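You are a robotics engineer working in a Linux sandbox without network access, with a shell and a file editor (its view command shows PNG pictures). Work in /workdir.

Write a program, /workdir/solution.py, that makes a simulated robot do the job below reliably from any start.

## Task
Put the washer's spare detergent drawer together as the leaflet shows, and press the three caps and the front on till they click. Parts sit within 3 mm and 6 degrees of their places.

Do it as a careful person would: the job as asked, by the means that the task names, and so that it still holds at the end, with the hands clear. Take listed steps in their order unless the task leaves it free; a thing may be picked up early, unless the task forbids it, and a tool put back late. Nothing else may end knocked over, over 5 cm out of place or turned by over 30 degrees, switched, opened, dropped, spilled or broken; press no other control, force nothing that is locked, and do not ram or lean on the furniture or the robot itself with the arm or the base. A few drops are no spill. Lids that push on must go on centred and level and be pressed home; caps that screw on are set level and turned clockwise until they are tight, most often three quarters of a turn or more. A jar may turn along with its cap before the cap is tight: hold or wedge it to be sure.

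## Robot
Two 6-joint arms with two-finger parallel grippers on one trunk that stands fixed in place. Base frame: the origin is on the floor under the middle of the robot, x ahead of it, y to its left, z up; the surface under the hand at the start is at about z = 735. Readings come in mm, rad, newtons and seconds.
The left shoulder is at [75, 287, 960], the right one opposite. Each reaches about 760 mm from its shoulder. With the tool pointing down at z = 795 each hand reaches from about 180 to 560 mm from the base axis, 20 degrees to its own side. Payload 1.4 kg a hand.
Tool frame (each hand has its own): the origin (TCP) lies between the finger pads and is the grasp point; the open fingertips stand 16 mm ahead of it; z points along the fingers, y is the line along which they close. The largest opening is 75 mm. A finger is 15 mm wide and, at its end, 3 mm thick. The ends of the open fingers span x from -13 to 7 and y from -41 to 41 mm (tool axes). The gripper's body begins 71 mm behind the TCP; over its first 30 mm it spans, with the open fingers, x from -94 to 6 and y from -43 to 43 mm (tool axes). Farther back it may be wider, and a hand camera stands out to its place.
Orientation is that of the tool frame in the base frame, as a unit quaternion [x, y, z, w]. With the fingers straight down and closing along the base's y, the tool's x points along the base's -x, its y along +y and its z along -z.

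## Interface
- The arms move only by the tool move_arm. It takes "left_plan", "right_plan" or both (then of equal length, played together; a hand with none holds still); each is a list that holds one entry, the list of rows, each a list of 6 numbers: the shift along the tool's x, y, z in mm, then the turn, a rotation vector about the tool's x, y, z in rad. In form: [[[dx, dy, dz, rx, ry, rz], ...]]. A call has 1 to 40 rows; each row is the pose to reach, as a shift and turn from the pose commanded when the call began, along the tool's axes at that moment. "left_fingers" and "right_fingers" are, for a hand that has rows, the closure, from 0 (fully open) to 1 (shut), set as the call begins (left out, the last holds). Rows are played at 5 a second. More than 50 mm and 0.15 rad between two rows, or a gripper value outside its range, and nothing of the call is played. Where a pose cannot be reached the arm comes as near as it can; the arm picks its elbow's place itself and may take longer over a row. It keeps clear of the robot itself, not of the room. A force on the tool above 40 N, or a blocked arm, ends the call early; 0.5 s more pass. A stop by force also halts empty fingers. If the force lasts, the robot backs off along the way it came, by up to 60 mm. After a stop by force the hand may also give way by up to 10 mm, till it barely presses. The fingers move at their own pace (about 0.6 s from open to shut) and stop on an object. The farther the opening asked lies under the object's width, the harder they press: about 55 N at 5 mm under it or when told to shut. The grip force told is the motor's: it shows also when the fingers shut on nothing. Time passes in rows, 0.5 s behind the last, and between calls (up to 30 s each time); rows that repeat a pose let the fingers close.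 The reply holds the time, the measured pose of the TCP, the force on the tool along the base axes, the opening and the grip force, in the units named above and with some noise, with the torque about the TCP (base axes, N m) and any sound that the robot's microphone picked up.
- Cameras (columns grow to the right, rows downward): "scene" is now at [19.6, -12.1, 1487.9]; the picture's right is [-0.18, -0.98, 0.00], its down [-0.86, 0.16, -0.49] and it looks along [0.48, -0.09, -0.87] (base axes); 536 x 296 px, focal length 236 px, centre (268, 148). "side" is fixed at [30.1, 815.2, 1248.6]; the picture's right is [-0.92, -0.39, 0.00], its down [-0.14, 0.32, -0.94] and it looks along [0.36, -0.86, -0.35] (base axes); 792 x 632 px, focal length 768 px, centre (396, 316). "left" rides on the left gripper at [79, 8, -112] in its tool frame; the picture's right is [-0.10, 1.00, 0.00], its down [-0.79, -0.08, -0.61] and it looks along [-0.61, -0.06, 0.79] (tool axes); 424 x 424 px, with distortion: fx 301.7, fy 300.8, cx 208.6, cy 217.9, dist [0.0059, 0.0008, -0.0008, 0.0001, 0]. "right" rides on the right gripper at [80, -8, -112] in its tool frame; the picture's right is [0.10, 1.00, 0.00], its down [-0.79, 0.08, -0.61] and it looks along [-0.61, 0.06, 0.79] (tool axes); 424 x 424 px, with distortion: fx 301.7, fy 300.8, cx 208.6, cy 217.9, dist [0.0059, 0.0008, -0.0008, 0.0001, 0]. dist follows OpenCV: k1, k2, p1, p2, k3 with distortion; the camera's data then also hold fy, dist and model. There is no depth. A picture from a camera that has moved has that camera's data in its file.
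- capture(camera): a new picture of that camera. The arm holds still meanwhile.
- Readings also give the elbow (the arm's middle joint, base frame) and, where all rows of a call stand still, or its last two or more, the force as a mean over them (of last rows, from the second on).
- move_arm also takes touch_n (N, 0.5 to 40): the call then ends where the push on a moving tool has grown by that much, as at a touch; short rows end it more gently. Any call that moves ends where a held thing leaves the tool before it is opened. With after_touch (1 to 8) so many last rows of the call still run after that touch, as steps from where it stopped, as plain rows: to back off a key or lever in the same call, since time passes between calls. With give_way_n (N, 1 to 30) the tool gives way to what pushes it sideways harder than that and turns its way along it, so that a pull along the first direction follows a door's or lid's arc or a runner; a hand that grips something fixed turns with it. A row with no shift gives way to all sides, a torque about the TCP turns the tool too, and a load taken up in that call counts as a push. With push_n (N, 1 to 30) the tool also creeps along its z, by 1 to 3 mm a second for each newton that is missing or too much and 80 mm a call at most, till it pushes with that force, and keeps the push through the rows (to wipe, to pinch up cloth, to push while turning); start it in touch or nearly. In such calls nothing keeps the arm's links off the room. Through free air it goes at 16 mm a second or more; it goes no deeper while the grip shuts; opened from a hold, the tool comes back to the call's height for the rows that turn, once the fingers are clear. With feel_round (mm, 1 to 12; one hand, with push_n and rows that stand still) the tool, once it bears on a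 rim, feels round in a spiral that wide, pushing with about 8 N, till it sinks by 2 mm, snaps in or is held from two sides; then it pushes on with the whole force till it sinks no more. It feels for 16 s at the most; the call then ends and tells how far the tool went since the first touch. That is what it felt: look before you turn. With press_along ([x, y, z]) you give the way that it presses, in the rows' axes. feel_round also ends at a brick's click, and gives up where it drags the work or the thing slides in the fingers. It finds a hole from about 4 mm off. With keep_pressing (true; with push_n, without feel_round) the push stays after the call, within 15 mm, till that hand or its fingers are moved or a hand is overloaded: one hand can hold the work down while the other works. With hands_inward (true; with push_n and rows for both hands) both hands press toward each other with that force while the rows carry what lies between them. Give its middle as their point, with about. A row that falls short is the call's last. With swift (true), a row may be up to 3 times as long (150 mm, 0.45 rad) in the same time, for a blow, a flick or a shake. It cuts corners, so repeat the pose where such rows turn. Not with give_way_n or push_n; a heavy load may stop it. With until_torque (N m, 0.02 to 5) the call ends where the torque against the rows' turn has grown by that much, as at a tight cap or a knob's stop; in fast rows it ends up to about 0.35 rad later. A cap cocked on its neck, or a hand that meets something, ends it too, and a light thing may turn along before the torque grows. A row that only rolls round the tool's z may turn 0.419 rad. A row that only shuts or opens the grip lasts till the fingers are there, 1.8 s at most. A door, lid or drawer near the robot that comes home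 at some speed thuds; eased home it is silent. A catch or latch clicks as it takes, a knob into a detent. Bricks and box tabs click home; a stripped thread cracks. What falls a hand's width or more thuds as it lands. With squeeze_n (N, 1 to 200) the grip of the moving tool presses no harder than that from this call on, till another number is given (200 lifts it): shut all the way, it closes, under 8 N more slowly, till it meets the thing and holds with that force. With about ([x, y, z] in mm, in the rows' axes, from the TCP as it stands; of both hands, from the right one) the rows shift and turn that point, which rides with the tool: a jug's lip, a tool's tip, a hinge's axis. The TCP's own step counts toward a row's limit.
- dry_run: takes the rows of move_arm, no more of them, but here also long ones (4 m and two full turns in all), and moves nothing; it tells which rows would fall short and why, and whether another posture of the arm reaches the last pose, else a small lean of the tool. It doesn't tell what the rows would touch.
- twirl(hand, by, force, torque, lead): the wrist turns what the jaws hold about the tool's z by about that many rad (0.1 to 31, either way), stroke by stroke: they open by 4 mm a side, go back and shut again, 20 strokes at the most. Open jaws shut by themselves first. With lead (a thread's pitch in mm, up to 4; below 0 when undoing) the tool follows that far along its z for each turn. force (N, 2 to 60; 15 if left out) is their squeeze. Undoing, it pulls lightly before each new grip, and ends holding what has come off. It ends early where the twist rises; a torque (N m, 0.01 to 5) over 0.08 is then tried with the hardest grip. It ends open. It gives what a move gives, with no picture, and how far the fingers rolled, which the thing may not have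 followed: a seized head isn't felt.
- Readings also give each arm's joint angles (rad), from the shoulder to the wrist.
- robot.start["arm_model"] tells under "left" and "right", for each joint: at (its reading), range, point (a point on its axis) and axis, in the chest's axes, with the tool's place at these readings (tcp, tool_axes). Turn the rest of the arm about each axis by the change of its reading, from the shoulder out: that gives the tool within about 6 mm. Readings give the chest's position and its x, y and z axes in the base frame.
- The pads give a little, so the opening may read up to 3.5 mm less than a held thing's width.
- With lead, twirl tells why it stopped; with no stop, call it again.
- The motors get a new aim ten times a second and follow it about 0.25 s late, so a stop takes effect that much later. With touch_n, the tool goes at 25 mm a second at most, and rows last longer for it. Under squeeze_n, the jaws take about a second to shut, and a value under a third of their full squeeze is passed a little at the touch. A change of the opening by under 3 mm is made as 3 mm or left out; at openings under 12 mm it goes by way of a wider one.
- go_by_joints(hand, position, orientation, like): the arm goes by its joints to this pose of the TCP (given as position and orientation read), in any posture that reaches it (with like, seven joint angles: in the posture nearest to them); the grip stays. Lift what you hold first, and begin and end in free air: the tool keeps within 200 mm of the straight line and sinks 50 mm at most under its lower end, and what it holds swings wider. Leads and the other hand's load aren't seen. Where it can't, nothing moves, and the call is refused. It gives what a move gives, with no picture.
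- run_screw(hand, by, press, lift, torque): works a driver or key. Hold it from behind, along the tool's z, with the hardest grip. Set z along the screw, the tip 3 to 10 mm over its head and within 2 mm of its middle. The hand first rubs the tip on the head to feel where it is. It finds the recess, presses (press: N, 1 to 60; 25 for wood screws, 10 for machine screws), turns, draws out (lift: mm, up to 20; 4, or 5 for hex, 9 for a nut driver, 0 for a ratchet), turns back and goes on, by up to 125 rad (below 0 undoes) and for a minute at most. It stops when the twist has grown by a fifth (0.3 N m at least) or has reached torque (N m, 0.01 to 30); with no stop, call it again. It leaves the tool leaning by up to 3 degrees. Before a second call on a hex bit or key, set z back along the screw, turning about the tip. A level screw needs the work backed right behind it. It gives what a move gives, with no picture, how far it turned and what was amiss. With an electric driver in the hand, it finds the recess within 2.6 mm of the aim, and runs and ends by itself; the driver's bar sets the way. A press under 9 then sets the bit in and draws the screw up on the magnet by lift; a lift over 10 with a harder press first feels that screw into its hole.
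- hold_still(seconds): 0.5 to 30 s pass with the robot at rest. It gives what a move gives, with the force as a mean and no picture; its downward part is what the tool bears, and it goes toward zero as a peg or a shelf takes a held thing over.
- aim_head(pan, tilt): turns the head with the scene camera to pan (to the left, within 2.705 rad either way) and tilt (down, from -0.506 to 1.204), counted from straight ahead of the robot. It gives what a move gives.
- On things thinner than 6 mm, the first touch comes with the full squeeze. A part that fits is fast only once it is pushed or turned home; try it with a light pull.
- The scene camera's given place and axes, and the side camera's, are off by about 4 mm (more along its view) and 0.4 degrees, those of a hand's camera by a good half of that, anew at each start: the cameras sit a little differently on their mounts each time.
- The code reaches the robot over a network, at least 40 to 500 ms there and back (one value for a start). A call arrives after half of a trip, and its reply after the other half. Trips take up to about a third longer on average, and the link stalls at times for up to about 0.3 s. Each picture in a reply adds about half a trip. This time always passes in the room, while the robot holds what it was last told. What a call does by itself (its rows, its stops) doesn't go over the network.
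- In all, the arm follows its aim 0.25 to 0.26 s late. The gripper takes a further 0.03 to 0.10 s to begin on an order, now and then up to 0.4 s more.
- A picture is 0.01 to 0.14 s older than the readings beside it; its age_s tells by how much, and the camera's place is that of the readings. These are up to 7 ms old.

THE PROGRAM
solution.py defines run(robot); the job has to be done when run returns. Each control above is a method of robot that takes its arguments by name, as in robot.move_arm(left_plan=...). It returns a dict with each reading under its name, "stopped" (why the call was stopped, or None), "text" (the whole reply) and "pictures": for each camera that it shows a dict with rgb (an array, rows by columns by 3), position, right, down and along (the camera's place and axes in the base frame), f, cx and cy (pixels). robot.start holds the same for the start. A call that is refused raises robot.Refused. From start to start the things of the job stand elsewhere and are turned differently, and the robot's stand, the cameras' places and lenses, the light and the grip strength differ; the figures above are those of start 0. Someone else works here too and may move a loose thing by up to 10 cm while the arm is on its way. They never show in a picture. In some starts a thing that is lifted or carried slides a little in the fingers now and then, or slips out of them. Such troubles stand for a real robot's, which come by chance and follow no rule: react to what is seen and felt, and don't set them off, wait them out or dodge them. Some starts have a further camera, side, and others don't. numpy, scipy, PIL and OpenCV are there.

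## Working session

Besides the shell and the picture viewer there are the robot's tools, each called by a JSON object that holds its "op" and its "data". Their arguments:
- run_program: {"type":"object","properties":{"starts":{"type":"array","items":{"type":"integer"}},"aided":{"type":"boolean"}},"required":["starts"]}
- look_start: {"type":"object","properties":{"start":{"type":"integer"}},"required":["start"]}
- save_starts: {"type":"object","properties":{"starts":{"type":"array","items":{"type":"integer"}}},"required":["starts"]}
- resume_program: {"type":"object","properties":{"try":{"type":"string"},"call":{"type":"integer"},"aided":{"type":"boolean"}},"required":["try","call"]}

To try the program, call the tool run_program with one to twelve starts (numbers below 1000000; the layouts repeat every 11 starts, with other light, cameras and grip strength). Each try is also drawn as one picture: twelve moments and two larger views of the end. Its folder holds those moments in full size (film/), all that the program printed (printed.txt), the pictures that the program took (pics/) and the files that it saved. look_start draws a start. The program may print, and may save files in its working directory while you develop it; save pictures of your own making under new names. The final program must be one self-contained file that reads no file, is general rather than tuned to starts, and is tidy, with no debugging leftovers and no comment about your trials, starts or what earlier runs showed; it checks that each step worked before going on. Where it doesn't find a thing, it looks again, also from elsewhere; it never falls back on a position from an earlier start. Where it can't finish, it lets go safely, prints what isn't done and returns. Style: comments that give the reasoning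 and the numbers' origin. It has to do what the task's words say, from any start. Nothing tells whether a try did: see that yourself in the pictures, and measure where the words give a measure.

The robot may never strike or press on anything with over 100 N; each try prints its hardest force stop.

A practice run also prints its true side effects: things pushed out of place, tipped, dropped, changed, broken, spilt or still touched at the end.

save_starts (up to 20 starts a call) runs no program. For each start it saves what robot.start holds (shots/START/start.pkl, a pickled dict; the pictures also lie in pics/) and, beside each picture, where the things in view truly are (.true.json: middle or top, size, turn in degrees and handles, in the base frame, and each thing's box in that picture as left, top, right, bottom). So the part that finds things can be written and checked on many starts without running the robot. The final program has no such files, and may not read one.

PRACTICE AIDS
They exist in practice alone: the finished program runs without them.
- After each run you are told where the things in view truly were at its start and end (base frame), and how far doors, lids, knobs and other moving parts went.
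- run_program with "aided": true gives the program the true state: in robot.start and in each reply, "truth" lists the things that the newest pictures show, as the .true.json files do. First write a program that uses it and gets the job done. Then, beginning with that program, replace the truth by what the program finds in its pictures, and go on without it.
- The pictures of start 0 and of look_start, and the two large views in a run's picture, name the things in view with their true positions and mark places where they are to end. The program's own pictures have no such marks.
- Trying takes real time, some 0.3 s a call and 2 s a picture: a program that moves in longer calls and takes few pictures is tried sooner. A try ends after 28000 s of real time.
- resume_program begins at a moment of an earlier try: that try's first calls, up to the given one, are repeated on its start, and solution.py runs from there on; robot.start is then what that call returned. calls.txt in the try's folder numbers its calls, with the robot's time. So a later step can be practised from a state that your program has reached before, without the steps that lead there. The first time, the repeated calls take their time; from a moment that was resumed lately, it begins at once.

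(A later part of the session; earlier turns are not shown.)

```bash
cd /workdir && cat src/60_things.py
```

```text
# ------------------------------------------------------------------ things

TABLE_TOP, BOARD_TOP = 735., 744.
STANDS = (275, -65), (335, -65)             # where the dividers' stands are fixed on the board
PEGS = (275, 25), (335, 25), (-305, 30)     # and the pegs for the caps


def grips(middle, half, closing, width, opening, depth, cost=0., turns=range(-180, 180, 15), heading=-Z):
    """Grips on a face with this middle and half size, `width` thick along `closing`.

    The fingers point along `heading`, turned about `closing` by each of `turns` (degrees),
    and their tips reach `depth` past the face's border.
    """
    for angle, y in itertools.product(turns, (closing, -closing)):
        z = turn(closing * angle * DEG) @ heading
        border = np.min(np.divide(half, np.abs(z) + 1e-9))
        tool = frame(np.transpose([np.cross(y, z), y, z]), middle - z * (border - depth + FINGER[0, 0]))
        yield Grip(tool, width, opening, cost)


Grip = namedtuple('Grip', 'tool width opening cost')
LEANS = range(-45, 46, 15)


def shell_grips():
    """Walls near the middle are pinched; the outer one serves once the pockets are filled."""
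    walls = ((-6, .5, 25), Y, 0), ((-43.5, 30, 25), X, 1), ((31.5, 30, 25), X, 1), ((-12, -61, 25), Y, 3)
    return [grip for place, across, cost in walls for grip in grips(place, 10, across, 3, 22, 20, cost, LEANS)]


def insert_grips():
    """Across its 56 mm it goes into the shell; a wall is pinched only to fetch it nearer."""
    middle, half = (0, 0, 22.9), (35.2, 28, 22.9)
    return [*grips(middle, half, Y, 56, 75, 16), *grips(middle, half, X, 70.4, 75, 16, 6),
            *grips((33.8, 0, 35), 10.7, X, 2.8, 20, 19, 1, LEANS), *grips((0, 26.6, 35), 10.7, Y, 2.8, 18, 19, 1, LEANS)]


def cap_grips():
    """By its head; by its tube or its two ends to fetch one that lies awkwardly."""
    return [*grips((0, 0, 40.2), 1.6, Y, 23.6, 42, 9.6, 0, [*range(-135, 136, 15), -50, 50]),
            *grips((0, 0, 12), 8.75, Y, 17.5, 34, 14, 2, [*range(-135, -44, 15), *range(45, 136, 15)]),
            *grips((0, 0, 20.9), 11.8, Z, 41.8, 62, 15, 2, [0], X)]


def divider_grips():
    """By the tab's faces; by its edges only if the divider has fallen flat."""
    return [*grips((0, 0, 44), 12, X, 2.7, 22, 19, 0, LEANS), *grips((0, 0, 46), 1, Y, 29.4, 48, 2, 6, LEANS)]


def front_grips():
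    """From above it is held at y = -30, where the inner finger ends over the open channel."""
    found = [*grips((0, -30, 46), 6.7, X, 26.6, 54, 10, 0, (-30, -15, 0, 15, 30))]
    for side in (-1, 1):
        found += grips((0, side * 60, 42), 11, X, 26.6, 54, 22, 1, [-side * a for a in (15, 30, 45, 60, 75)])
        found += grips((6, side * 25, 26.4), 7.3, Z, 52.7, 75, 17, 1, range(-60, 61, 15), -X)
    return found


# A seat leaves under 1 mm of play a side, and the arm is sure only to 2 mm. So a part is tipped
# and held off to one side (`clear`) till its lowest `corner` is past the rim; then it is led back
# till it bears on the rim's side, which lines it up. Its last edge is `lead` mm above that corner.
Hook = namedtuple('Hook', 'corner tip clear lead')


def hooks(corners, degrees, clear):
    """Hooks that tip a part toward each of these corners; `clear` counts toward the corner too."""
    ways = [unit(np.sign(np.round(corner, 3))) for corner in corners]
    return [Hook(np.array(corner, float), degrees * DEG * np.cross(Z, way), clear * way, 0)
            for corner, way in zip(corners, ways)]


def upward(direction):
    return align(direction, Z) if direction[2] > -1 else rx(np.pi)


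class Thing(Node):
    """A part. `ups` are those of its own directions that can point up when it rests: it is
    laid out on one of the first `usual` and set down on one of the first `steady` of them.
    `fold` counts the turns about its z that leave it the same."""

    def __init__(self, belief, name, solids, colour, ups=(Z,), usual=1, steady=1, fold=1, grips=(), spacing=3.):
        super().__init__(belief)
        self.steady = steady
        self.weight = 0.        # N
        self.name, self.colour, self.solids = name, colour, solids
        self.shape = self.figure = Shape(solids, spacing)       # its figure takes in the parts that sit in it
        self.rests = [upward(up) for up in ups]
        # A part that has fallen may lean on anything, as high up as the shell's rim.
        tumbles = [upward(unit(up)) for up in np.transpose(grid(*[(-1., 0, 1)] * 3))
                   if up.any() and (fold == 1 or tuple(up[:2]) >= (0, 0)) and (fold < 3 or up[1] == 0)]
        tumbles = self.rests if name == 'shell' else tumbles
        self.ways = [(rests, 0, False) for rests in (self.rests[:usual], self.rests[usual:]) if rests]
        self.ways += [(tumbles, lift, True) for lift in (0, 18, 35)]
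        self.symmetries = frame(rz(np.arange(fold) * 2 * np.pi / fold))
        self.grips = [grip for grip in grips if self.takes(grip)]
        self.failures = np.zeros(len(self.grips))
        self.known = False      # whether it has been found
        self.sharp = False      # whether a hand camera has seen how it lies
        self.snaps = False      # whether it has yet to snap in
        self.done = False
        self.host = self.seat = self.entry = self.stop = self.hooks = self.crown = None
        self.in_shell = frame()

    def belongs(self, host, seat, entry, hooks, crown, stop=0., snaps=False):
        """Its place in `host` when it is home, how far above that it meets the host's rim, how it
        gets past that, the spot on it that is pressed, and how high it stays unless pressed."""
        self.host, self.seat, self.entry, self.hooks = host, shift(*seat), entry, hooks
        self.crown, self.stop, self.snaps = np.array(crown, float), stop, snaps
        self.in_shell = host.in_shell @ self.seat

    def offset(self):
        """How far it is from home (mm) and how far it is turned from it (degrees)."""
        poses = inverse(self.seat) @ self.seen_from(self.host)[0] @ self.symmetries
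        return min(to_step(poses), key=lambda step: norm(step[3:])) / spreads(1, 1)

    def sit(self, height, doubt):
        """Takes it to be in its seat, about this high; the seat's play is all that it can be off."""
        self.put(self.host, self.seat @ shift(z=height), spreads((0.5, 0.5, doubt), 0.6))

    @property
    def seated(self):
        """Whether it is in its seat, or so far in that pressing will bring it home."""
        offset = self.offset()
        return self.known and norm(offset[:2]) < 3.5 and -4 < offset[2] < self.entry - 3 and norm(offset[3:]) < 11

    def lose(self, place):
        """Forgets where it is, but for a guess at a place on the table."""
        self.put(None, shift(*place, BOARD_TOP), spreads(30, 30))
        self.known = self.sharp = False

    def takes(self, grip):
        """Whether the fingers stay clear of the part's other walls, open and nearly shut."""
        return not any(self.shape.holds(carry(grip.tool @ shift(x, 0, z), finger_shape(width).point)).any()
                       for width in (grip.width + 2, grip.opening) for x, z in ((0, 0), (-2, 2), (2, 2)))

    def resting(self, rest, x, y, level, yaw):
        """Poses in which the thing rests with its middle over (x, y)."""
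        origin = -rest @ self.shape.middle * (1, 1, 0) - Z * (self.shape.corners @ rest[2]).min()
        return frame(rz(yaw), np.stack(np.broadcast_arrays(x, y, level), -1)) @ frame(rest, origin)

    @property
    def centre(self):
        return carry(self.pose, self.shape.middle[None])[0]


@lru_cache
def finger_shape(width):
    return Shape(finger_solids(width), 2., creases=False)


class Scene:
    """Where the things are, as far as the cameras have shown."""

    def __init__(self, robot):
        self.robot = robot
        self.belief = belief = Belief()
        self.arms = [Arm(robot, side, belief) for side in ('left', 'right')]
        self.head = Node(belief, Node(belief), frame(), spreads((3, 3, 5), 0.4))
        colours = {'green': GREEN, 'yellow': YELLOW, 'blue': BLUE}
        lying = np.array([np.cos(4.5 * DEG), 0, np.sin(4.5 * DEG)])     # a cap's head props it up
        self.board = Thing(belief, 'board', BOARD, WOOD, spacing=10)
        self.shell = Thing(belief, 'shell', shell_solids(), WHITE, grips=shell_grips(), spacing=4)
        self.front = Thing(belief, 'front', front_solids(), WHITE, (Z, X, Y, -Y, -X, -Z), 2, 4, 1, front_grips())
        self.inserts = [Thing(belief, name + ' insert', insert_solids(colour), colour, (Z, X, Y, -Z), 1, 3, 2,
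                              insert_grips()) for name, colour in colours.items()]
        self.caps = [Thing(belief, name + ' cap', cap_solids(colour), colour, (Z, lying, -Z), 2, 2, 24, cap_grips(), 2)
                     for name, colour in colours.items()]
        self.dividers = [Thing(belief, name + ' divider', DIVIDER, GREY, (X,), 1, 1, 2, divider_grips(), 2)
                         for name in ('first', 'second')]
        for divider, x in zip(self.dividers, SLOTS):
            divider.belongs(self.shell, (x, -30.25, FLOOR), 32, hooks([28.4 * Y, -28.4 * Y], 8, -2), (0, 0, 55.9))
        for insert, cap in zip(self.inserts, self.caps):
            insert.belongs(self.shell, (POCKETS[insert.colour], 30.75, 3.35), 31.65,
                           hooks(box(-35.2, 35.2, -28, 28, 0, 0)[::2], 8, -3.2), (0, 0, 38.8), 24)
            cap.belongs(insert, (0, 0, 18), 20.8, hooks(5.3 * rz(np.arange(8) * 45 * DEG) @ X, 12, 2), (0, 0, 41.8), snaps=True)
        # The 4 mm slot between the front's plate and tongue is 7 mm behind its middle. The plate
        # reaches 19.5 mm lower than the tongue, so the front needs no tipping.
        self.front.belongs(self.shell, (125.5, 0, 2), 13.5, [Hook(-5 * X, 0 * X, 2.5 * X, 19.5)], (-7.5, 0, 52.7), snaps=True)
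        self.shell.weight, self.front.weight = 2.6, 0.9
        self.stands = [Thing(belief, 'stand', STAND, WOOD) for _ in STANDS]
        self.pegs = [Thing(belief, 'peg', PEG, WOOD) for _ in PEGS]
        self.leaflet = Thing(belief, 'leaflet', LEAFLET, PRINT, spacing=10)
        # In this order each thing can be told from what is left unexplained by those before it.
        self.parts = [self.shell, *self.inserts, self.front, *self.caps, *self.dividers]
        self.things = [self.board, self.leaflet, *self.stands, *self.pegs, *self.parts]
        self.top = self.room = np.full(PLAN_SIZE, 1000.)        # maps over PLAN
        self.site = frame()             # where the drawer is put together

    def take_stock(self):
        """Fits of the shell go astray by a wall's thickness once parts hide it, so those that are
        home become part of its figure."""
        solids = [(carry(part.in_shell, corners), colour) for part in self.parts[1:] if part.done
                  for corners, colour in part.solids]
        self.shell.figure = Shape(self.shell.solids + solids, 4)

    # Taking pictures

    def photograph(self, arm):
        view = View(self.robot.capture(camera=arm.side)['pictures'][arm.side], arm.camera)
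        view.free[305:] = 0     # the gripper's body
        for corners, _ in finger_solids(arm.width):
            view.free &= 1 - view.silhouette(corners, inverse(arm.camera.local))
        view.free = cv2.erode(view.free, np.ones((7, 7), np.uint8))
        return view

    def calibrate(self, arm):
        """Finds how the camera sits on the hand from the outline of the open fingers."""
        view = View(self.robot.capture(camera=arm.side)['pictures'][arm.side], arm.camera)
        view.free[255:] = 0
        guess = inverse(arm.camera.local)
        fingers, spread = finger_shape(FULL_WIDTH), np.diag(spreads(2.5, 0.2) ** 2)
        starts = view.slide(fingers, [guess], 18)[:1]
        pose, share, _ = view.fit(fingers, starts[0][1], guess, spread, reaches=(8, 6, 4, 3, 2, 2))
        if share > 0.5:
            arm.camera.put(arm, inverse(pose), spreads(0.5, 0.2))
        return share > 0.5

    def overview(self, pan=0., tilt=0.95):
        self.robot.aim_head(pan=pan, tilt=tilt)
        picture = self.robot.capture(camera='scene')['pictures']['scene']
        self.head.parent.local = camera_pose(picture)
        return View(picture, self.head)

    # Finding things in them

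    def company(self, view, thing, pose):
        """The things that may hide this one at `pose`, as (shape, pose in the camera's frame)."""
        into, company = inverse(view.camera.pose), []
        here = unit(carry(into @ pose, thing.figure.middle[None])[0])
        for other in self.things[1:]:
            there = carry(into, other.centre[None])[0]
            near = norm(np.cross(here, there)) < norm(thing.figure.half) + norm(other.shape.half) + 30
            if other.known and other is not thing and near and not (other.done and thing is self.shell):
                company.append((other.shape, into @ other.pose))
        return company

    def best_fit(self, view, thing, trials, others, colours=None):
        """Fits from each (start, guess, spread); gives the best as (score, pose, information)."""
        best = -np.inf, None, None
        for start, guess, spread in trials:
            pose, share, information = view.fit(thing.figure, start, guess, spread, others, (6, 4, 3, 2, 2))
            step = to_step(inverse(guess) @ pose)
            score = (share * view.agreement(thing.figure, pose, others, colours)
                     - 0.003 * step @ np.linalg.solve(spread, step))
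            if score > best[0]:
                best = score, pose, information
        return best

    def fit_near(self, view, thing, guess, spread, others):
        """The best fit among the poses that this forecast allows."""
        pixel = norm(guess[:3, 3]) / view.focal[0]
        reach = int(np.clip(3 * np.sqrt(spread.diagonal()[:3].max()) / pixel, 4, 60))
        starts = guess @ to_pose(SAMPLES[:4 + min(reach, 20)] @ np.linalg.cholesky(spread).T)
        starts = [guess] + [pose for _, pose in view.slide(thing.figure, starts, reach, others)[:3]]
        return self.best_fit(view, thing, [(start, guess, spread) for start in starts], others)

    def follow(self, view, thing, least=0.35):
        """Looks for a thing where it is believed to be, and learns from it. None if out of sight."""
        guess, slope = thing.seen_from(view.camera)
        others = self.company(view, thing, thing.pose)
        if view.faces(thing.figure, guess, others)[2] < 0.2:
            return None
        # Any fit may be off by 0.15 pixels. Its distance rests on the thing's size in the picture,
        # and light and blur move that by most of a pixel.
        middle = carry(guess, thing.figure.middle[None])[0]
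        pixel = norm(middle) / view.focal[0]
        ray = middle @ guess[:3, :3] * 0.7 * pixel / np.median(thing.figure.half)
        spread = slope @ self.belief.covariance @ slope.T + block_diag(
            EYE * (0.15 * pixel) ** 2 + np.outer(ray, ray), EYE * (0.05 * DEG) ** 2)
        score, pose, information = self.fit_near(view, thing, guess, spread, others)
        FOLLOWED(self, view, thing, score, guess, pose)  # DEV
        # It may have slid in the fingers or been nudged; that is believed if it fits clearly better.
        held = isinstance(thing.parent, Arm)
        if view.camera is not self.head and (held or score < 0.55) and not (thing.host and thing.parent is thing.host):
            astray = spreads((1, 0.2, 5), (0.3, 10, 0.3)) if held else self.doubt(thing, 6, 5)
            wider = spread + thing.noise(astray)
            fit = self.fit_near(view, thing, guess, wider, others)
            if fit[0] > max(least, score + 0.05):
                thing.loosen(astray)
                spread, (score, pose, information) = wider, fit
                LOG('      ASTRAY'); FOLLOWED(self, view, thing, score, guess, pose)  # DEV
        if score > least:
            self.belief.learn(slope, spread, to_step(inverse(guess) @ pose), information)
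        return bool(score > least)

    def check_front(self, view):
        """The front's outline suits it just as well when it is turned over; the handle tells."""
        front = self.front
        guess, others = front.seen_from(view.camera)[0], self.company(view, front, front.pose)
        middle = front.shape.middle * Z
        twins = frame(turn(np.pi * np.eye(4, 3, -1)), middle) @ frame(place=-middle)
        fits = [self.fit_near(view, front, guess @ twin, np.diag(spreads(3, 3) ** 2), others) for twin in twins]
        scores = [score * (0.75 + 0.25 * view.marking(front.shape, pose, others)) for score, pose, _ in fits]
        LOG('      twins', np.round(scores, 2))  # DEV
        if max(scores) > scores[0] + 0.07:
            front.attach(None, twins[np.argmax(scores)])
            front.loosen(spreads(3, 3))
            self.follow(view, front, 0.)

    def expected(self, view, but=None):
        """The colour that each pixel would have with only the known things on the table."""
        into = inverse(view.camera.pose)
        colours = np.full(view.free.shape, TABLE)
        things = [t for t in self.things if t.known and t is not but]
        for thing in sorted(things, key=lambda t: (t is not self.board, t.centre[2])):
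            pose = into @ thing.pose
            v, u = np.nonzero(view.silhouette(thing.shape.corners, pose))
            if len(u):
                step = 1 + int(np.sqrt(len(u) / 6000))
                cells, index = np.unique(u // step + 1j * (v // step), return_inverse=True)
                rays = view.ray((np.c_[cells.real, cells.imag] + 0.5) * step - 0.5)
                way, colour = thing.shape.hit(inverse(pose)[:3, 3], rays @ pose[:3, :3])
                colours[v, u] = np.where(np.isfinite(way)[index], colour[index], colours[v, u])
        return colours

    def level(self, x, y):
        """The height of the table or board at these places."""
        if not self.board.known:
            return np.full(np.shape(x), TABLE_TOP)
        return np.where(self.inside_board(x, y) > 0, BOARD_TOP, TABLE_TOP)

    def inside_board(self, x, y):
        """How far places lie inside the board's outline."""
        flat = (np.stack([x, y], -1) - self.board.pose[:2, 3]) @ self.board.pose[:2, :2]
        return (self.board.shape.half[:2] - np.abs(flat)).min(-1)

    def from_above(self, view, image, height):
        """A picture's values at the cells of PLAN, taken at this height."""
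        pixels = view.project(carry(inverse(view.camera.pose), np.c_[PLAN, np.ones(len(PLAN)) * height]))
        return (view.read(image, pixels) * view.shows(pixels)).reshape(PLAN_SIZE).astype(np.float32)

    def hunt(self, view, thing, ways, least=0.2, within=np.inf):
        """Searches a picture for a thing, up to `within` mm from where it was. `ways` lists
        how it may lie, the likeliest first, as (rests, height over the table, whether it leans)."""
        colours = view.colours * (1 - 0.8 * np.moveaxis(ALIKE[self.expected(view, thing)], -1, 0))
        size = np.sqrt(np.prod(np.sort(thing.shape.half)[1:]))
        yaws = np.arange(-120, -59, 4) if thing is self.board else np.arange(0, 360, 15 if size < 80 else 7.5)
        best = least, None
        for rests, lift, tumbled in ways:
            # Seen from above, the thing is a patch of its colour and size that nothing else explains.
            height = self.level(*PLAN.T) + lift + thing.shape.half.min()
            patch = self.from_above(view, colours[thing.colour], height) * (self.top > 0)
            patch = blur(patch, 0.6 * size / CELL) - blur(patch, 1.5 * size / CELL)
            patch.flat[norm(PLAN - thing.centre[:2], axis=1) > within] = 0
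            for _ in range(2 if tumbled else 4):
                if patch.max() < 0.01 or best[0] > 0.55:
                    break
                x, y = PLAN[patch.argmax()]
                patch.flat[norm(PLAN - (x, y), axis=1) < 1.3 * size] = 0
                poses = [thing.resting(rest, x, y, self.level(x, y) + lift, yaw * DEG) for rest in rests
                         for yaw in yaws if abs(rest[2, 2]) < 0.9 or yaw < 360 / len(thing.symmetries)]
                found = self.try_poses(view, thing, poses, (rests, lift, tumbled), 0.7 * size + 12, colours)
                # An odd way of lying has to fit clearly better than a likelier one.
                if found[0] > best[0] + 0.03 * (best[1] is not None):
                    best = *found, tumbled
        LOG('      hunt', thing.name, round(best[0], 2), best[1] is not None, best[2:])  # DEV
        if best[1] is None:
            return False
        _, pose, tumbled = best
        thing.put(None, pose if tumbled else self.settled(thing, pose),
                  spreads(8, 12) if tumbled else self.doubt(thing, 8, 5))
        thing.known, thing.sharp = True, view.camera is not self.head
        self.follow(view, thing, 0.)
        return True

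    def try_poses(self, view, thing, poses, way, reach, colours):
        """The best fit within `reach` mm of any of these resting poses, as (score, pose)."""
        camera, (rests, lift, tumbled) = view.camera.pose, way
        others = self.company(view, thing, poses[0])
        reach = int(reach * view.focal[0] / norm(poses[0][:3, 3] - camera[:3, 3]))
        # Sliding ignores perspective, so the best poses are set down anew and slid again.
        for keep in 8, 6, 4:
            found = view.slide(thing.figure, inverse(camera) @ poses, reach, others, colours)
            poses = [self.settled(thing, camera @ pose, rests, lift) for _, pose in found[:keep * (1 + tumbled)]]
            poses, reach = np.reshape(poses, (-1, 4, 4)), reach // 2 + 2
        spread = self.doubt(thing, 30, 20) + (spreads(6, 10) if tumbled else spreads(2, 0.3))
        trials = [(pose, pose, thing.noise(spread, camera @ pose)) for pose in inverse(camera) @ poses]
        score, pose, _ = self.best_fit(view, thing, trials, others, colours)
        if pose is None:
            return 0., None
        score *= min(view.faces(thing.figure, pose, others)[2] / 0.5, 1)
        # A piece of a shirt has more of its colour all round it.
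        outside = cv2.distanceTransform(1 - view.silhouette(thing.figure.corners, pose), cv2.DIST_L2, 3)
        return score * (1 - colours[thing.colour][(outside > 2) & (outside < 7)].mean()), camera @ pose

    def doubt(self, thing, across, yaw):
        """Spreads of a resting pose. Small things may be propped on the board's 9 mm edge."""
        height, tilt = (0.4, 0.15) if thing in (self.board, self.shell) else (4, 5)
        return spreads((across, across, height), (tilt, tilt, yaw))

    def survey(self, view):
        """The first search: the table, the board with what is fixed on it, then the parts."""
        self.map_table(view)
        if not self.hunt(view, self.board, self.board.ways[:1]):
            return False
        # The leaflet leans back 20 cm behind the board's middle, square to the table.
        self.leaflet.put(None, frame(ry(30 * DEG), self.board.pose[:3, 3] + 200 * X), spreads((20, 20, 0.5), (0.1, 1, 4)))
        self.leaflet.known = True
        self.follow(view, self.leaflet, 0.2)
        for fixture, (x, y) in zip(self.stands + self.pegs, STANDS + PEGS):
            fixture.put(self.board, shift(x, y, BOARD_TOP - TABLE_TOP), spreads(2, 0.5))
            fixture.known = True
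        for divider, stand in zip(self.dividers, self.stands):
            divider.put(stand, frame(), spreads(0.5, 0.7))
            divider.known = True
        for part in self.parts[:-2]:
            self.hunt(view, part, part.ways[:1])
        self.map_obstacles(view)
        SEEN(self, view)  # DEV
        return True

    def map_table(self, view):
        """Notes how far inside the table's top each place is; the top is the outline of the
        largest patch of its colour."""
        bare = self.from_above(view, view.colours[TABLE], TABLE_TOP) > 0.5
        _, patches, sizes, _ = cv2.connectedComponentsWithStats(bare.astype(np.uint8))
        cells = np.argwhere(patches == 1 + sizes[1:, cv2.CC_STAT_AREA].argmax())[:, ::-1]
        top = cv2.fillConvexPoly(np.zeros(PLAN_SIZE, np.uint8), cv2.convexHull(cells), 1)
        # Beyond x = 760 nothing is in reach.
        top = cv2.erode(top, np.ones((3, 3))) * (PLAN[:, 0] < 760).reshape(PLAN_SIZE)
        self.top = cv2.distanceTransform(top, cv2.DIST_L2, 5) * CELL

    def map_obstacles(self, view):
        """Notes how far each place is from anything that is neither bare table nor a known thing."""
        into = inverse(view.camera.pose)
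        known = sum(view.silhouette(t.shape.corners, into @ t.pose) for t in self.things if t.known)
        # The table looks green where it is in deep shadow.
        harmless = view.colours[TABLE] + view.colours[GREEN] + cv2.dilate(known, np.ones((5, 5)))
        foreign = (self.from_above(view, harmless, TABLE_TOP) < 0.5).astype(np.uint8)
        # Nearer than x = 225 the picture shows the floor and the plate that carries the arms.
        foreign *= (PLAN[:, 0] > 225).reshape(PLAN_SIZE)
        foreign = cv2.morphologyEx(foreign, cv2.MORPH_OPEN, np.ones((5, 5)))
        self.room = cv2.distanceTransform(1 - foreign, cv2.DIST_L2, 5) * CELL

    def settled(self, thing, pose, rests=None, lift=0.):
        """The resting pose that comes nearest to this one."""
        pose = pose @ thing.symmetries
        rest, pose = max(itertools.product(thing.rests if rests is None else rests, pose),
                         key=lambda pair: pair[0][2] @ pair[1][2, :3] - 1e-6 * norm(pair[1] - pose[0]))
        x, y, _ = carry(pose, thing.shape.middle[None])[0]
        level = TABLE_TOP if thing is self.board else self.level(x, y) + lift
        spin = pose[:3, :3] @ rest.T
        return thing.resting(rest, x, y, level, np.arctan2(spin[1, 0] - spin[0, 1], spin[0, 0] + spin[1, 1]))


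CELL = 5.
PLAN = np.transpose(grid(np.arange(100, 900, CELL), np.arange(-900, 900, CELL)))    # the table, from above
PLAN_SIZE = 160, 360
SAMPLES = np.random.default_rng(0).normal(size=(24, 6)) * np.sign(np.arange(24))[:, None]
```

```bash
cd /workdir && cat src/70_plan.py
```

```text
# ---------------------------------------------------------------- planning

HOVER = 45.         # how far a hand stands off before it grips, and lifts after
HOP = 12.           # the cost of one more pick and place, against that of awkward grips
ROOMY = 150.        # a gap beyond which more room is of no use
Hop = namedtuple('Hop', 'cost arm grip number symmetry end last')


@lru_cache
def hand_balls(width):
    """The hand as balls (x, y, z, radius); farther from the tips they have more margin."""
    balls = [(x, y, -86, 23) for x, y in zip(*grid((-79, -44, -9), (-45, -15, 15, 45)))]
    balls += [(-44, 0, -120, 40), (-44, 0, -166, 48), (40, 0, -105, 23), (80, 0, -111, 32)]     # wrist, camera
    for z in (14.5, 9, 2, -6, -15, -25, -36, -48, -60):
        least, thick = (np.interp(-z, -FINGER[:, 0], FINGER[:, k]) for k in (1, 2))
        for x in np.linspace(least + thick / 2, 5.5 - thick / 2, 2 + int((5.5 - least) / (8 + thick))):
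            balls += [(x, side * (width + thick) / 2, z, thick / 2 + (30 - z) / 18) for side in (-1, 1)]
    return np.array(balls)


def load_balls(thing, pose=frame()):
    """A thing's bounding box as a lattice of small balls."""
    spans = [np.linspace(-half, half, 2 + int(half / 10)) for half in thing.shape.half]
    return np.insert(carry(pose, thing.shape.middle + np.transpose(grid(*spans))), 3, 0, axis=1)


def lookup(chart, points):
    """A map over PLAN at these points."""
    cells = np.clip((points[..., :2] - PLAN[0]) / CELL + 0.5, 0, np.subtract(PLAN_SIZE, 1)).astype(int)
    return chart[cells[..., 0], cells[..., 1]]


def box_distance(points, half):
    beyond = np.abs(points) - half
    return norm(np.maximum(beyond, 0), axis=-1) + np.minimum(beyond.max(-1), 0)


def trunk_distance(points):
    """The plate that carries the arms ends at x = 135, z = 895; the robot keeps 3 cm off it."""
    return norm(np.maximum(points[..., ::2] - (135, 895), 0), axis=-1) - 30


def gaps(scene, poses, balls, ignore=(), hollow=False):
    """The least distance from these balls, at each pose, to anything. Ignoring the board
    ignores the table as well. Things count as solid boxes unless `hollow` is set."""
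    things = [(inverse(t.pose), t.shape) for t in scene.things if t.known and t not in ignore]
    span = norm(balls[:, :3], axis=1).max() + ROOMY
    found = [np.zeros(0)]
    for first in range(0, len(poses), 500):
        some = poses[first:first + 500]
        points = carry(some, balls[:, :3])
        z = points[..., 2]
        # Laundry and other strange things are taken to be 11 cm high.
        gap = np.hypot(lookup(scene.room, points), np.maximum(z - TABLE_TOP - 110, 0))
        gap = np.minimum(gap, trunk_distance(points))
        if scene.board not in ignore:
            gap = np.minimum(gap, z - TABLE_TOP)
        for into, shape in things:
            near = norm(carry(into, some[:, :3, 3]) - shape.middle, axis=1) < span + norm(shape.half)
            local = carry(into, points[near])
            distance = box_distance(local - shape.middle, shape.half)
            if hollow:
                close = distance - balls[:, 3] < 6
                distance[close] = np.min([box_distance(local[close] - middle, half) for middle, half in shape.boxes], 0)
            gap[near] = np.minimum(gap[near], distance)
        found.append(np.minimum((gap - balls[:, 3]).min(1), ROOMY))
    return np.concatenate(found)


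def route(scene, arm, goal, width):
    """Joint angles on the way to `goal`, drawn up and in no farther than is needed."""
    balls = hand_balls(round(width))
    if arm.held:
        balls = np.vstack([balls, load_balls(arm.held, arm.held.local)])
    ways = []
    for lift in (0, 0.15, 0.3, 0.5, 0.75, 1):
        raised = [q + lift * (HIGH - q) * (0, 1, 1, 1, 1, 0) for q in (arm.q, goal)]
        way = densify([arm.q, *raised, goal])
        poses = arm.true_pose(way)
        gap = gaps(scene, poses, balls, [arm.held])
        # Under way the arm strays by up to 2 cm; near the ends it is slow and strays less.
        allowed = [gap[end] - 4 + 0.25 * norm(poses[:, :3, 3] - poses[end, :3, 3], axis=1) for end in (0, -1)]
        ways.append(((gap - np.minimum(np.minimum(*allowed), 30)).min(), way))
        if ways[-1][0] >= 0:
            break
    return max(ways, key=lambda entry: entry[0])[1]


def reach_costs(arm, tools):
    """What these tool poses cost an arm: leaning is imprecise, and so is a joint near its end."""
    slack = np.min([arm.slack(arm.solve(pose))
                    for pose in (tools, tools @ shift(z=-HOVER), shift(z=HOVER) @ tools)], 0) / DEG
    lean = np.arccos(np.clip(-tools[..., 2, 2], -1, 1)) / DEG
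    # Farther than 20 cm over to the other side, the forearm nears the other arm's base.
    own_side = tools[..., 1, 3] * np.sign(arm.base[1]) > -200
    bulk = hand_balls(0)[:16]
    clear = (trunk_distance(carry(tools @ shift(z=-HOVER), bulk[:, :3])) > bulk[:, 3]).all(-1)
    return np.where((slack > 3) & own_side & clear, (lean / 25) ** 2 + np.maximum(15 - slack, 0) / 4, np.inf)


def grip_costs(scene, part, poses, ignore, seating=False):
    """The cost of each grip by (pose, arm, grip), and the number of the symmetry that gives it."""
    costs = np.full((len(poses), 2, len(part.grips), len(part.symmetries)), np.inf)
    for number, grip in enumerate(part.grips):
        tools = poses[:, None] @ part.symmetries @ grip.tool
        lean = np.arccos(np.clip(-tools[..., 2, 2], -1, 1)) / DEG
        upright = lean < 56
        if not upright.any():
            continue
        tools, lean = tools[upright], lean[upright]
        cost = np.array([reach_costs(arm, tools) for arm in scene.arms])
        reached = np.isfinite(cost).any(0)
        gap = gaps(scene, tools[reached], hand_balls(grip.width + 8 if seating else grip.opening), ignore, len(poses) == 1)
        cost[:, reached] += np.where(gap > 0, np.maximum(6 - gap, 0), np.inf)
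        # A part goes into its seat best with its plain grip and the fingers straight down.
        cost += 20 * grip.cost + lean / 2 if seating else grip.cost
        for side in 0, 1:
            costs[:, side, number][upright] = cost[side]
    return costs.min(-1), costs.argmin(-1)


def spare_places(scene, part, rests):
    """Resting poses at the roomiest spots within easy reach: to the left, middle and right."""
    x, y = grid(np.arange(260, 501, 20.), np.arange(-460, 461, 20.))
    spots = frame(place=np.c_[x, y, scene.level(x, y) + 15])
    size = norm(np.sort(part.shape.half)[1:])
    room = gaps(scene, spots, np.zeros((1, 4)), (part, scene.board))
    if part is not scene.shell:
        room = np.minimum(room, box_distance(carry(inverse(scene.site), spots[:, :3, 3]), (150, 75, 99)))
    level = (np.abs(scene.inside_board(x, y)) > size + 5) & (lookup(scene.top, spots[:, :3, 3]) > size + 15)
    # Both arms can lean and turn the hand most freely about 33 cm from their bases.
    merit = np.where(level & (room > size + 15), room - 0.3 * np.abs(np.hypot(x - 60, np.abs(y) - 300) - 330), -np.inf)
    places = []
    for zone in (y > 100, np.abs(y) <= 100, y < -100):
        for _ in range(4):
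            best = np.where(zone, merit, -np.inf).argmax()
            if zone[best] and np.isfinite(merit[best]):
                zone = zone & (np.hypot(x - x[best], y - y[best]) > 70)
                places += [part.resting(rest, x[best], y[best], scene.level(x[best], y[best]), yaw * DEG)
                           for rest in rests for yaw in range(0, 360, 15 if part is scene.front else 30)
                           if abs(rest[2, 2]) < 0.9 or yaw < 360 / len(part.symmetries)]
    return np.reshape(places, (-1, 4, 4))


def resting_place(scene, arm):
    """The best place to set down what an arm holds, with the grip that it has."""
    part = arm.held
    places = spare_places(scene, part, [EYE, *part.rests[:part.steady]])[:, None] @ part.symmetries
    tools = places.reshape(-1, 4, 4) @ inverse(part.local)
    costs = reach_costs(arm, tools) + np.maximum(6 - gaps(scene, tools, hand_balls(round(arm.width)), [part]), 0)
    return tools[costs.argmin()] @ part.local


def plan(scene, part, goals, prices=0., host=None, ignore=()):
    """The first hop of the cheapest chain of picks and places that takes a part to one of
    `goals`; these are its seat if `host` is given."""
    ignore = (part, *ignore)
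    start, symmetry = (table[0] for table in grip_costs(scene, part, part.pose[None], ignore))
    for side, arm in enumerate(scene.arms):
        # A hand that is already there is left there, unless another grip is clearly better.
        tools = part.pose @ part.symmetries[symmetry[side]] @ [grip.tool for grip in part.grips]
        start[side] += 6 * part.failures + 1.5 * np.minimum(norm(arm.solve(tools) - arm.q, axis=1) / (45 * DEG), 1)
    if isinstance(part.parent, Arm):
        start[:] = np.inf
        start[scene.arms.index(part.parent), part.parent.grip] = 0
    costs, turns = grip_costs(scene, part, goals, (*ignore, scene.shell, host) if host else ignore, bool(host))
    ends, values = goals, np.zeros(len(goals)) + prices
    if (start + (costs + values[:, None, None]).min(0)).min() > HOP and np.isfinite(start).any():
        places = spare_places(scene, part, part.rests[:part.steady])
        more = grip_costs(scene, part, places, ignore)
        ends, costs, turns = (np.concatenate(pair) for pair in zip((goals, costs, turns), (places, *more)))
        values = np.r_[values, np.full(len(places), np.inf)]
        for _ in range(5):
            onward = (costs + values[:, None, None]).min(0)
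            values[len(goals):] = HOP + (more[0] + onward).min((1, 2))
    total = start + costs + values[:, None, None]
    end, side, grip = np.unravel_index(total.argmin(), total.shape)
    return Hop(total.min(), scene.arms[side], part.grips[grip], grip, part.symmetries[symmetry[side, grip]],
               ends[end] @ part.symmetries[turns[end, side, grip]], end < len(goals) and total.min() < np.inf)


def shell_sites(scene):
    """Level places for the drawer that lie lengthwise between the arms, with what each costs,
    and for each the loose parts that are in the way."""
    x, y, yaw = grid(np.arange(260, 421, 10.), np.arange(-60, 61, 20.), np.r_[-120:-59:10, 60:121:10] * DEG)
    poses = frame(rz(yaw), np.c_[x, y, scene.level(x, y)])
    outline = load_balls(scene.shell)
    outline = np.vstack([outline, outline[outline[:, 0] > 110] + (25, 0, 0, 0)])     # with the front on
    points = carry(poses, outline[outline[:, 2] < 1, :3])
    inside = scene.inside_board(points[..., 0], points[..., 1])
    level = ((inside.min(1) > 3) | (inside.max(1) < -8)) & (lookup(scene.top, points).min(1) > 5)
    prices = (np.abs(x - 300) / 20 + np.abs(y) / 20 + np.abs(np.cos(yaw)) * 4)[level]
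    poses = poses[level]
    fixed = gaps(scene, poses, outline, (scene.board, *scene.parts))
    loose = [part for part in scene.parts[1:] if part.known and part.parent is None]
    near = [gaps(scene, poses, outline, [t for t in scene.things if t is not part]) for part in loose]
    near = np.reshape(near, (len(loose), len(poses))).T
    crowding = near < np.minimum(fixed, 25)[:, None]
    prices += np.maximum(30 - fixed, 0) + 2 * HOP * crowding.sum(1)
    order = np.array([i for i in np.argsort(prices) if fixed[i] > 8][:80], int)
    poses, prices, crowding = poses[order], prices[order], crowding[order]
    for part in (*scene.dividers, *scene.inserts, scene.front):
        if part.done:
            continue
        # A divider can't stand on the table, so its first grip has to serve for its slot too.
        start = grip_costs(scene, part, part.pose[None], (part, scene.shell))[0]
        start = np.minimum(start, 200 if part in scene.dividers else HOP)
        seating = grip_costs(scene, part, poses @ part.seat, scene.parts, True)[0]
        prices += np.minimum((start + seating).min((1, 2)), 200)
    order = np.argsort(prices)
    return poses[order], prices[order], [list(itertools.compress(loose, row)) for row in crowding[order]]


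def vantages(scene, point, distance, width=FULL_WIDTH, leans=(0, 15, 30, 45), ignore=()):
    """Ways to point a hand at a place from this far off, as (cost, arm, joint angles)."""
    found = []
    roll, lean = grid(np.arange(0, 360, 30) * DEG, np.array(leans) * DEG)
    for arm in scene.arms:
        bearing = np.arctan2(*(point - arm.base)[1::-1])
        tools = frame(rz(bearing) @ ry(-lean) @ DOWN @ rz(roll), point) @ shift(z=-distance)
        q = arm.solve(tools)
        fit = (arm.slack(q) > 5 * DEG) & (gaps(scene, tools, hand_balls(width), ignore) > 10)
        costs = (lean / (25 * DEG)) ** 2 + np.maximum(15 - arm.slack(q) / DEG, 0) / 4
        costs += max(-point[1] * np.sign(arm.base[1]), 0) / 100
        found += [(cost, arm, angles) for cost, angles in zip(costs[fit], q[fit])]
    return sorted(found, key=lambda entry: entry[0])
```

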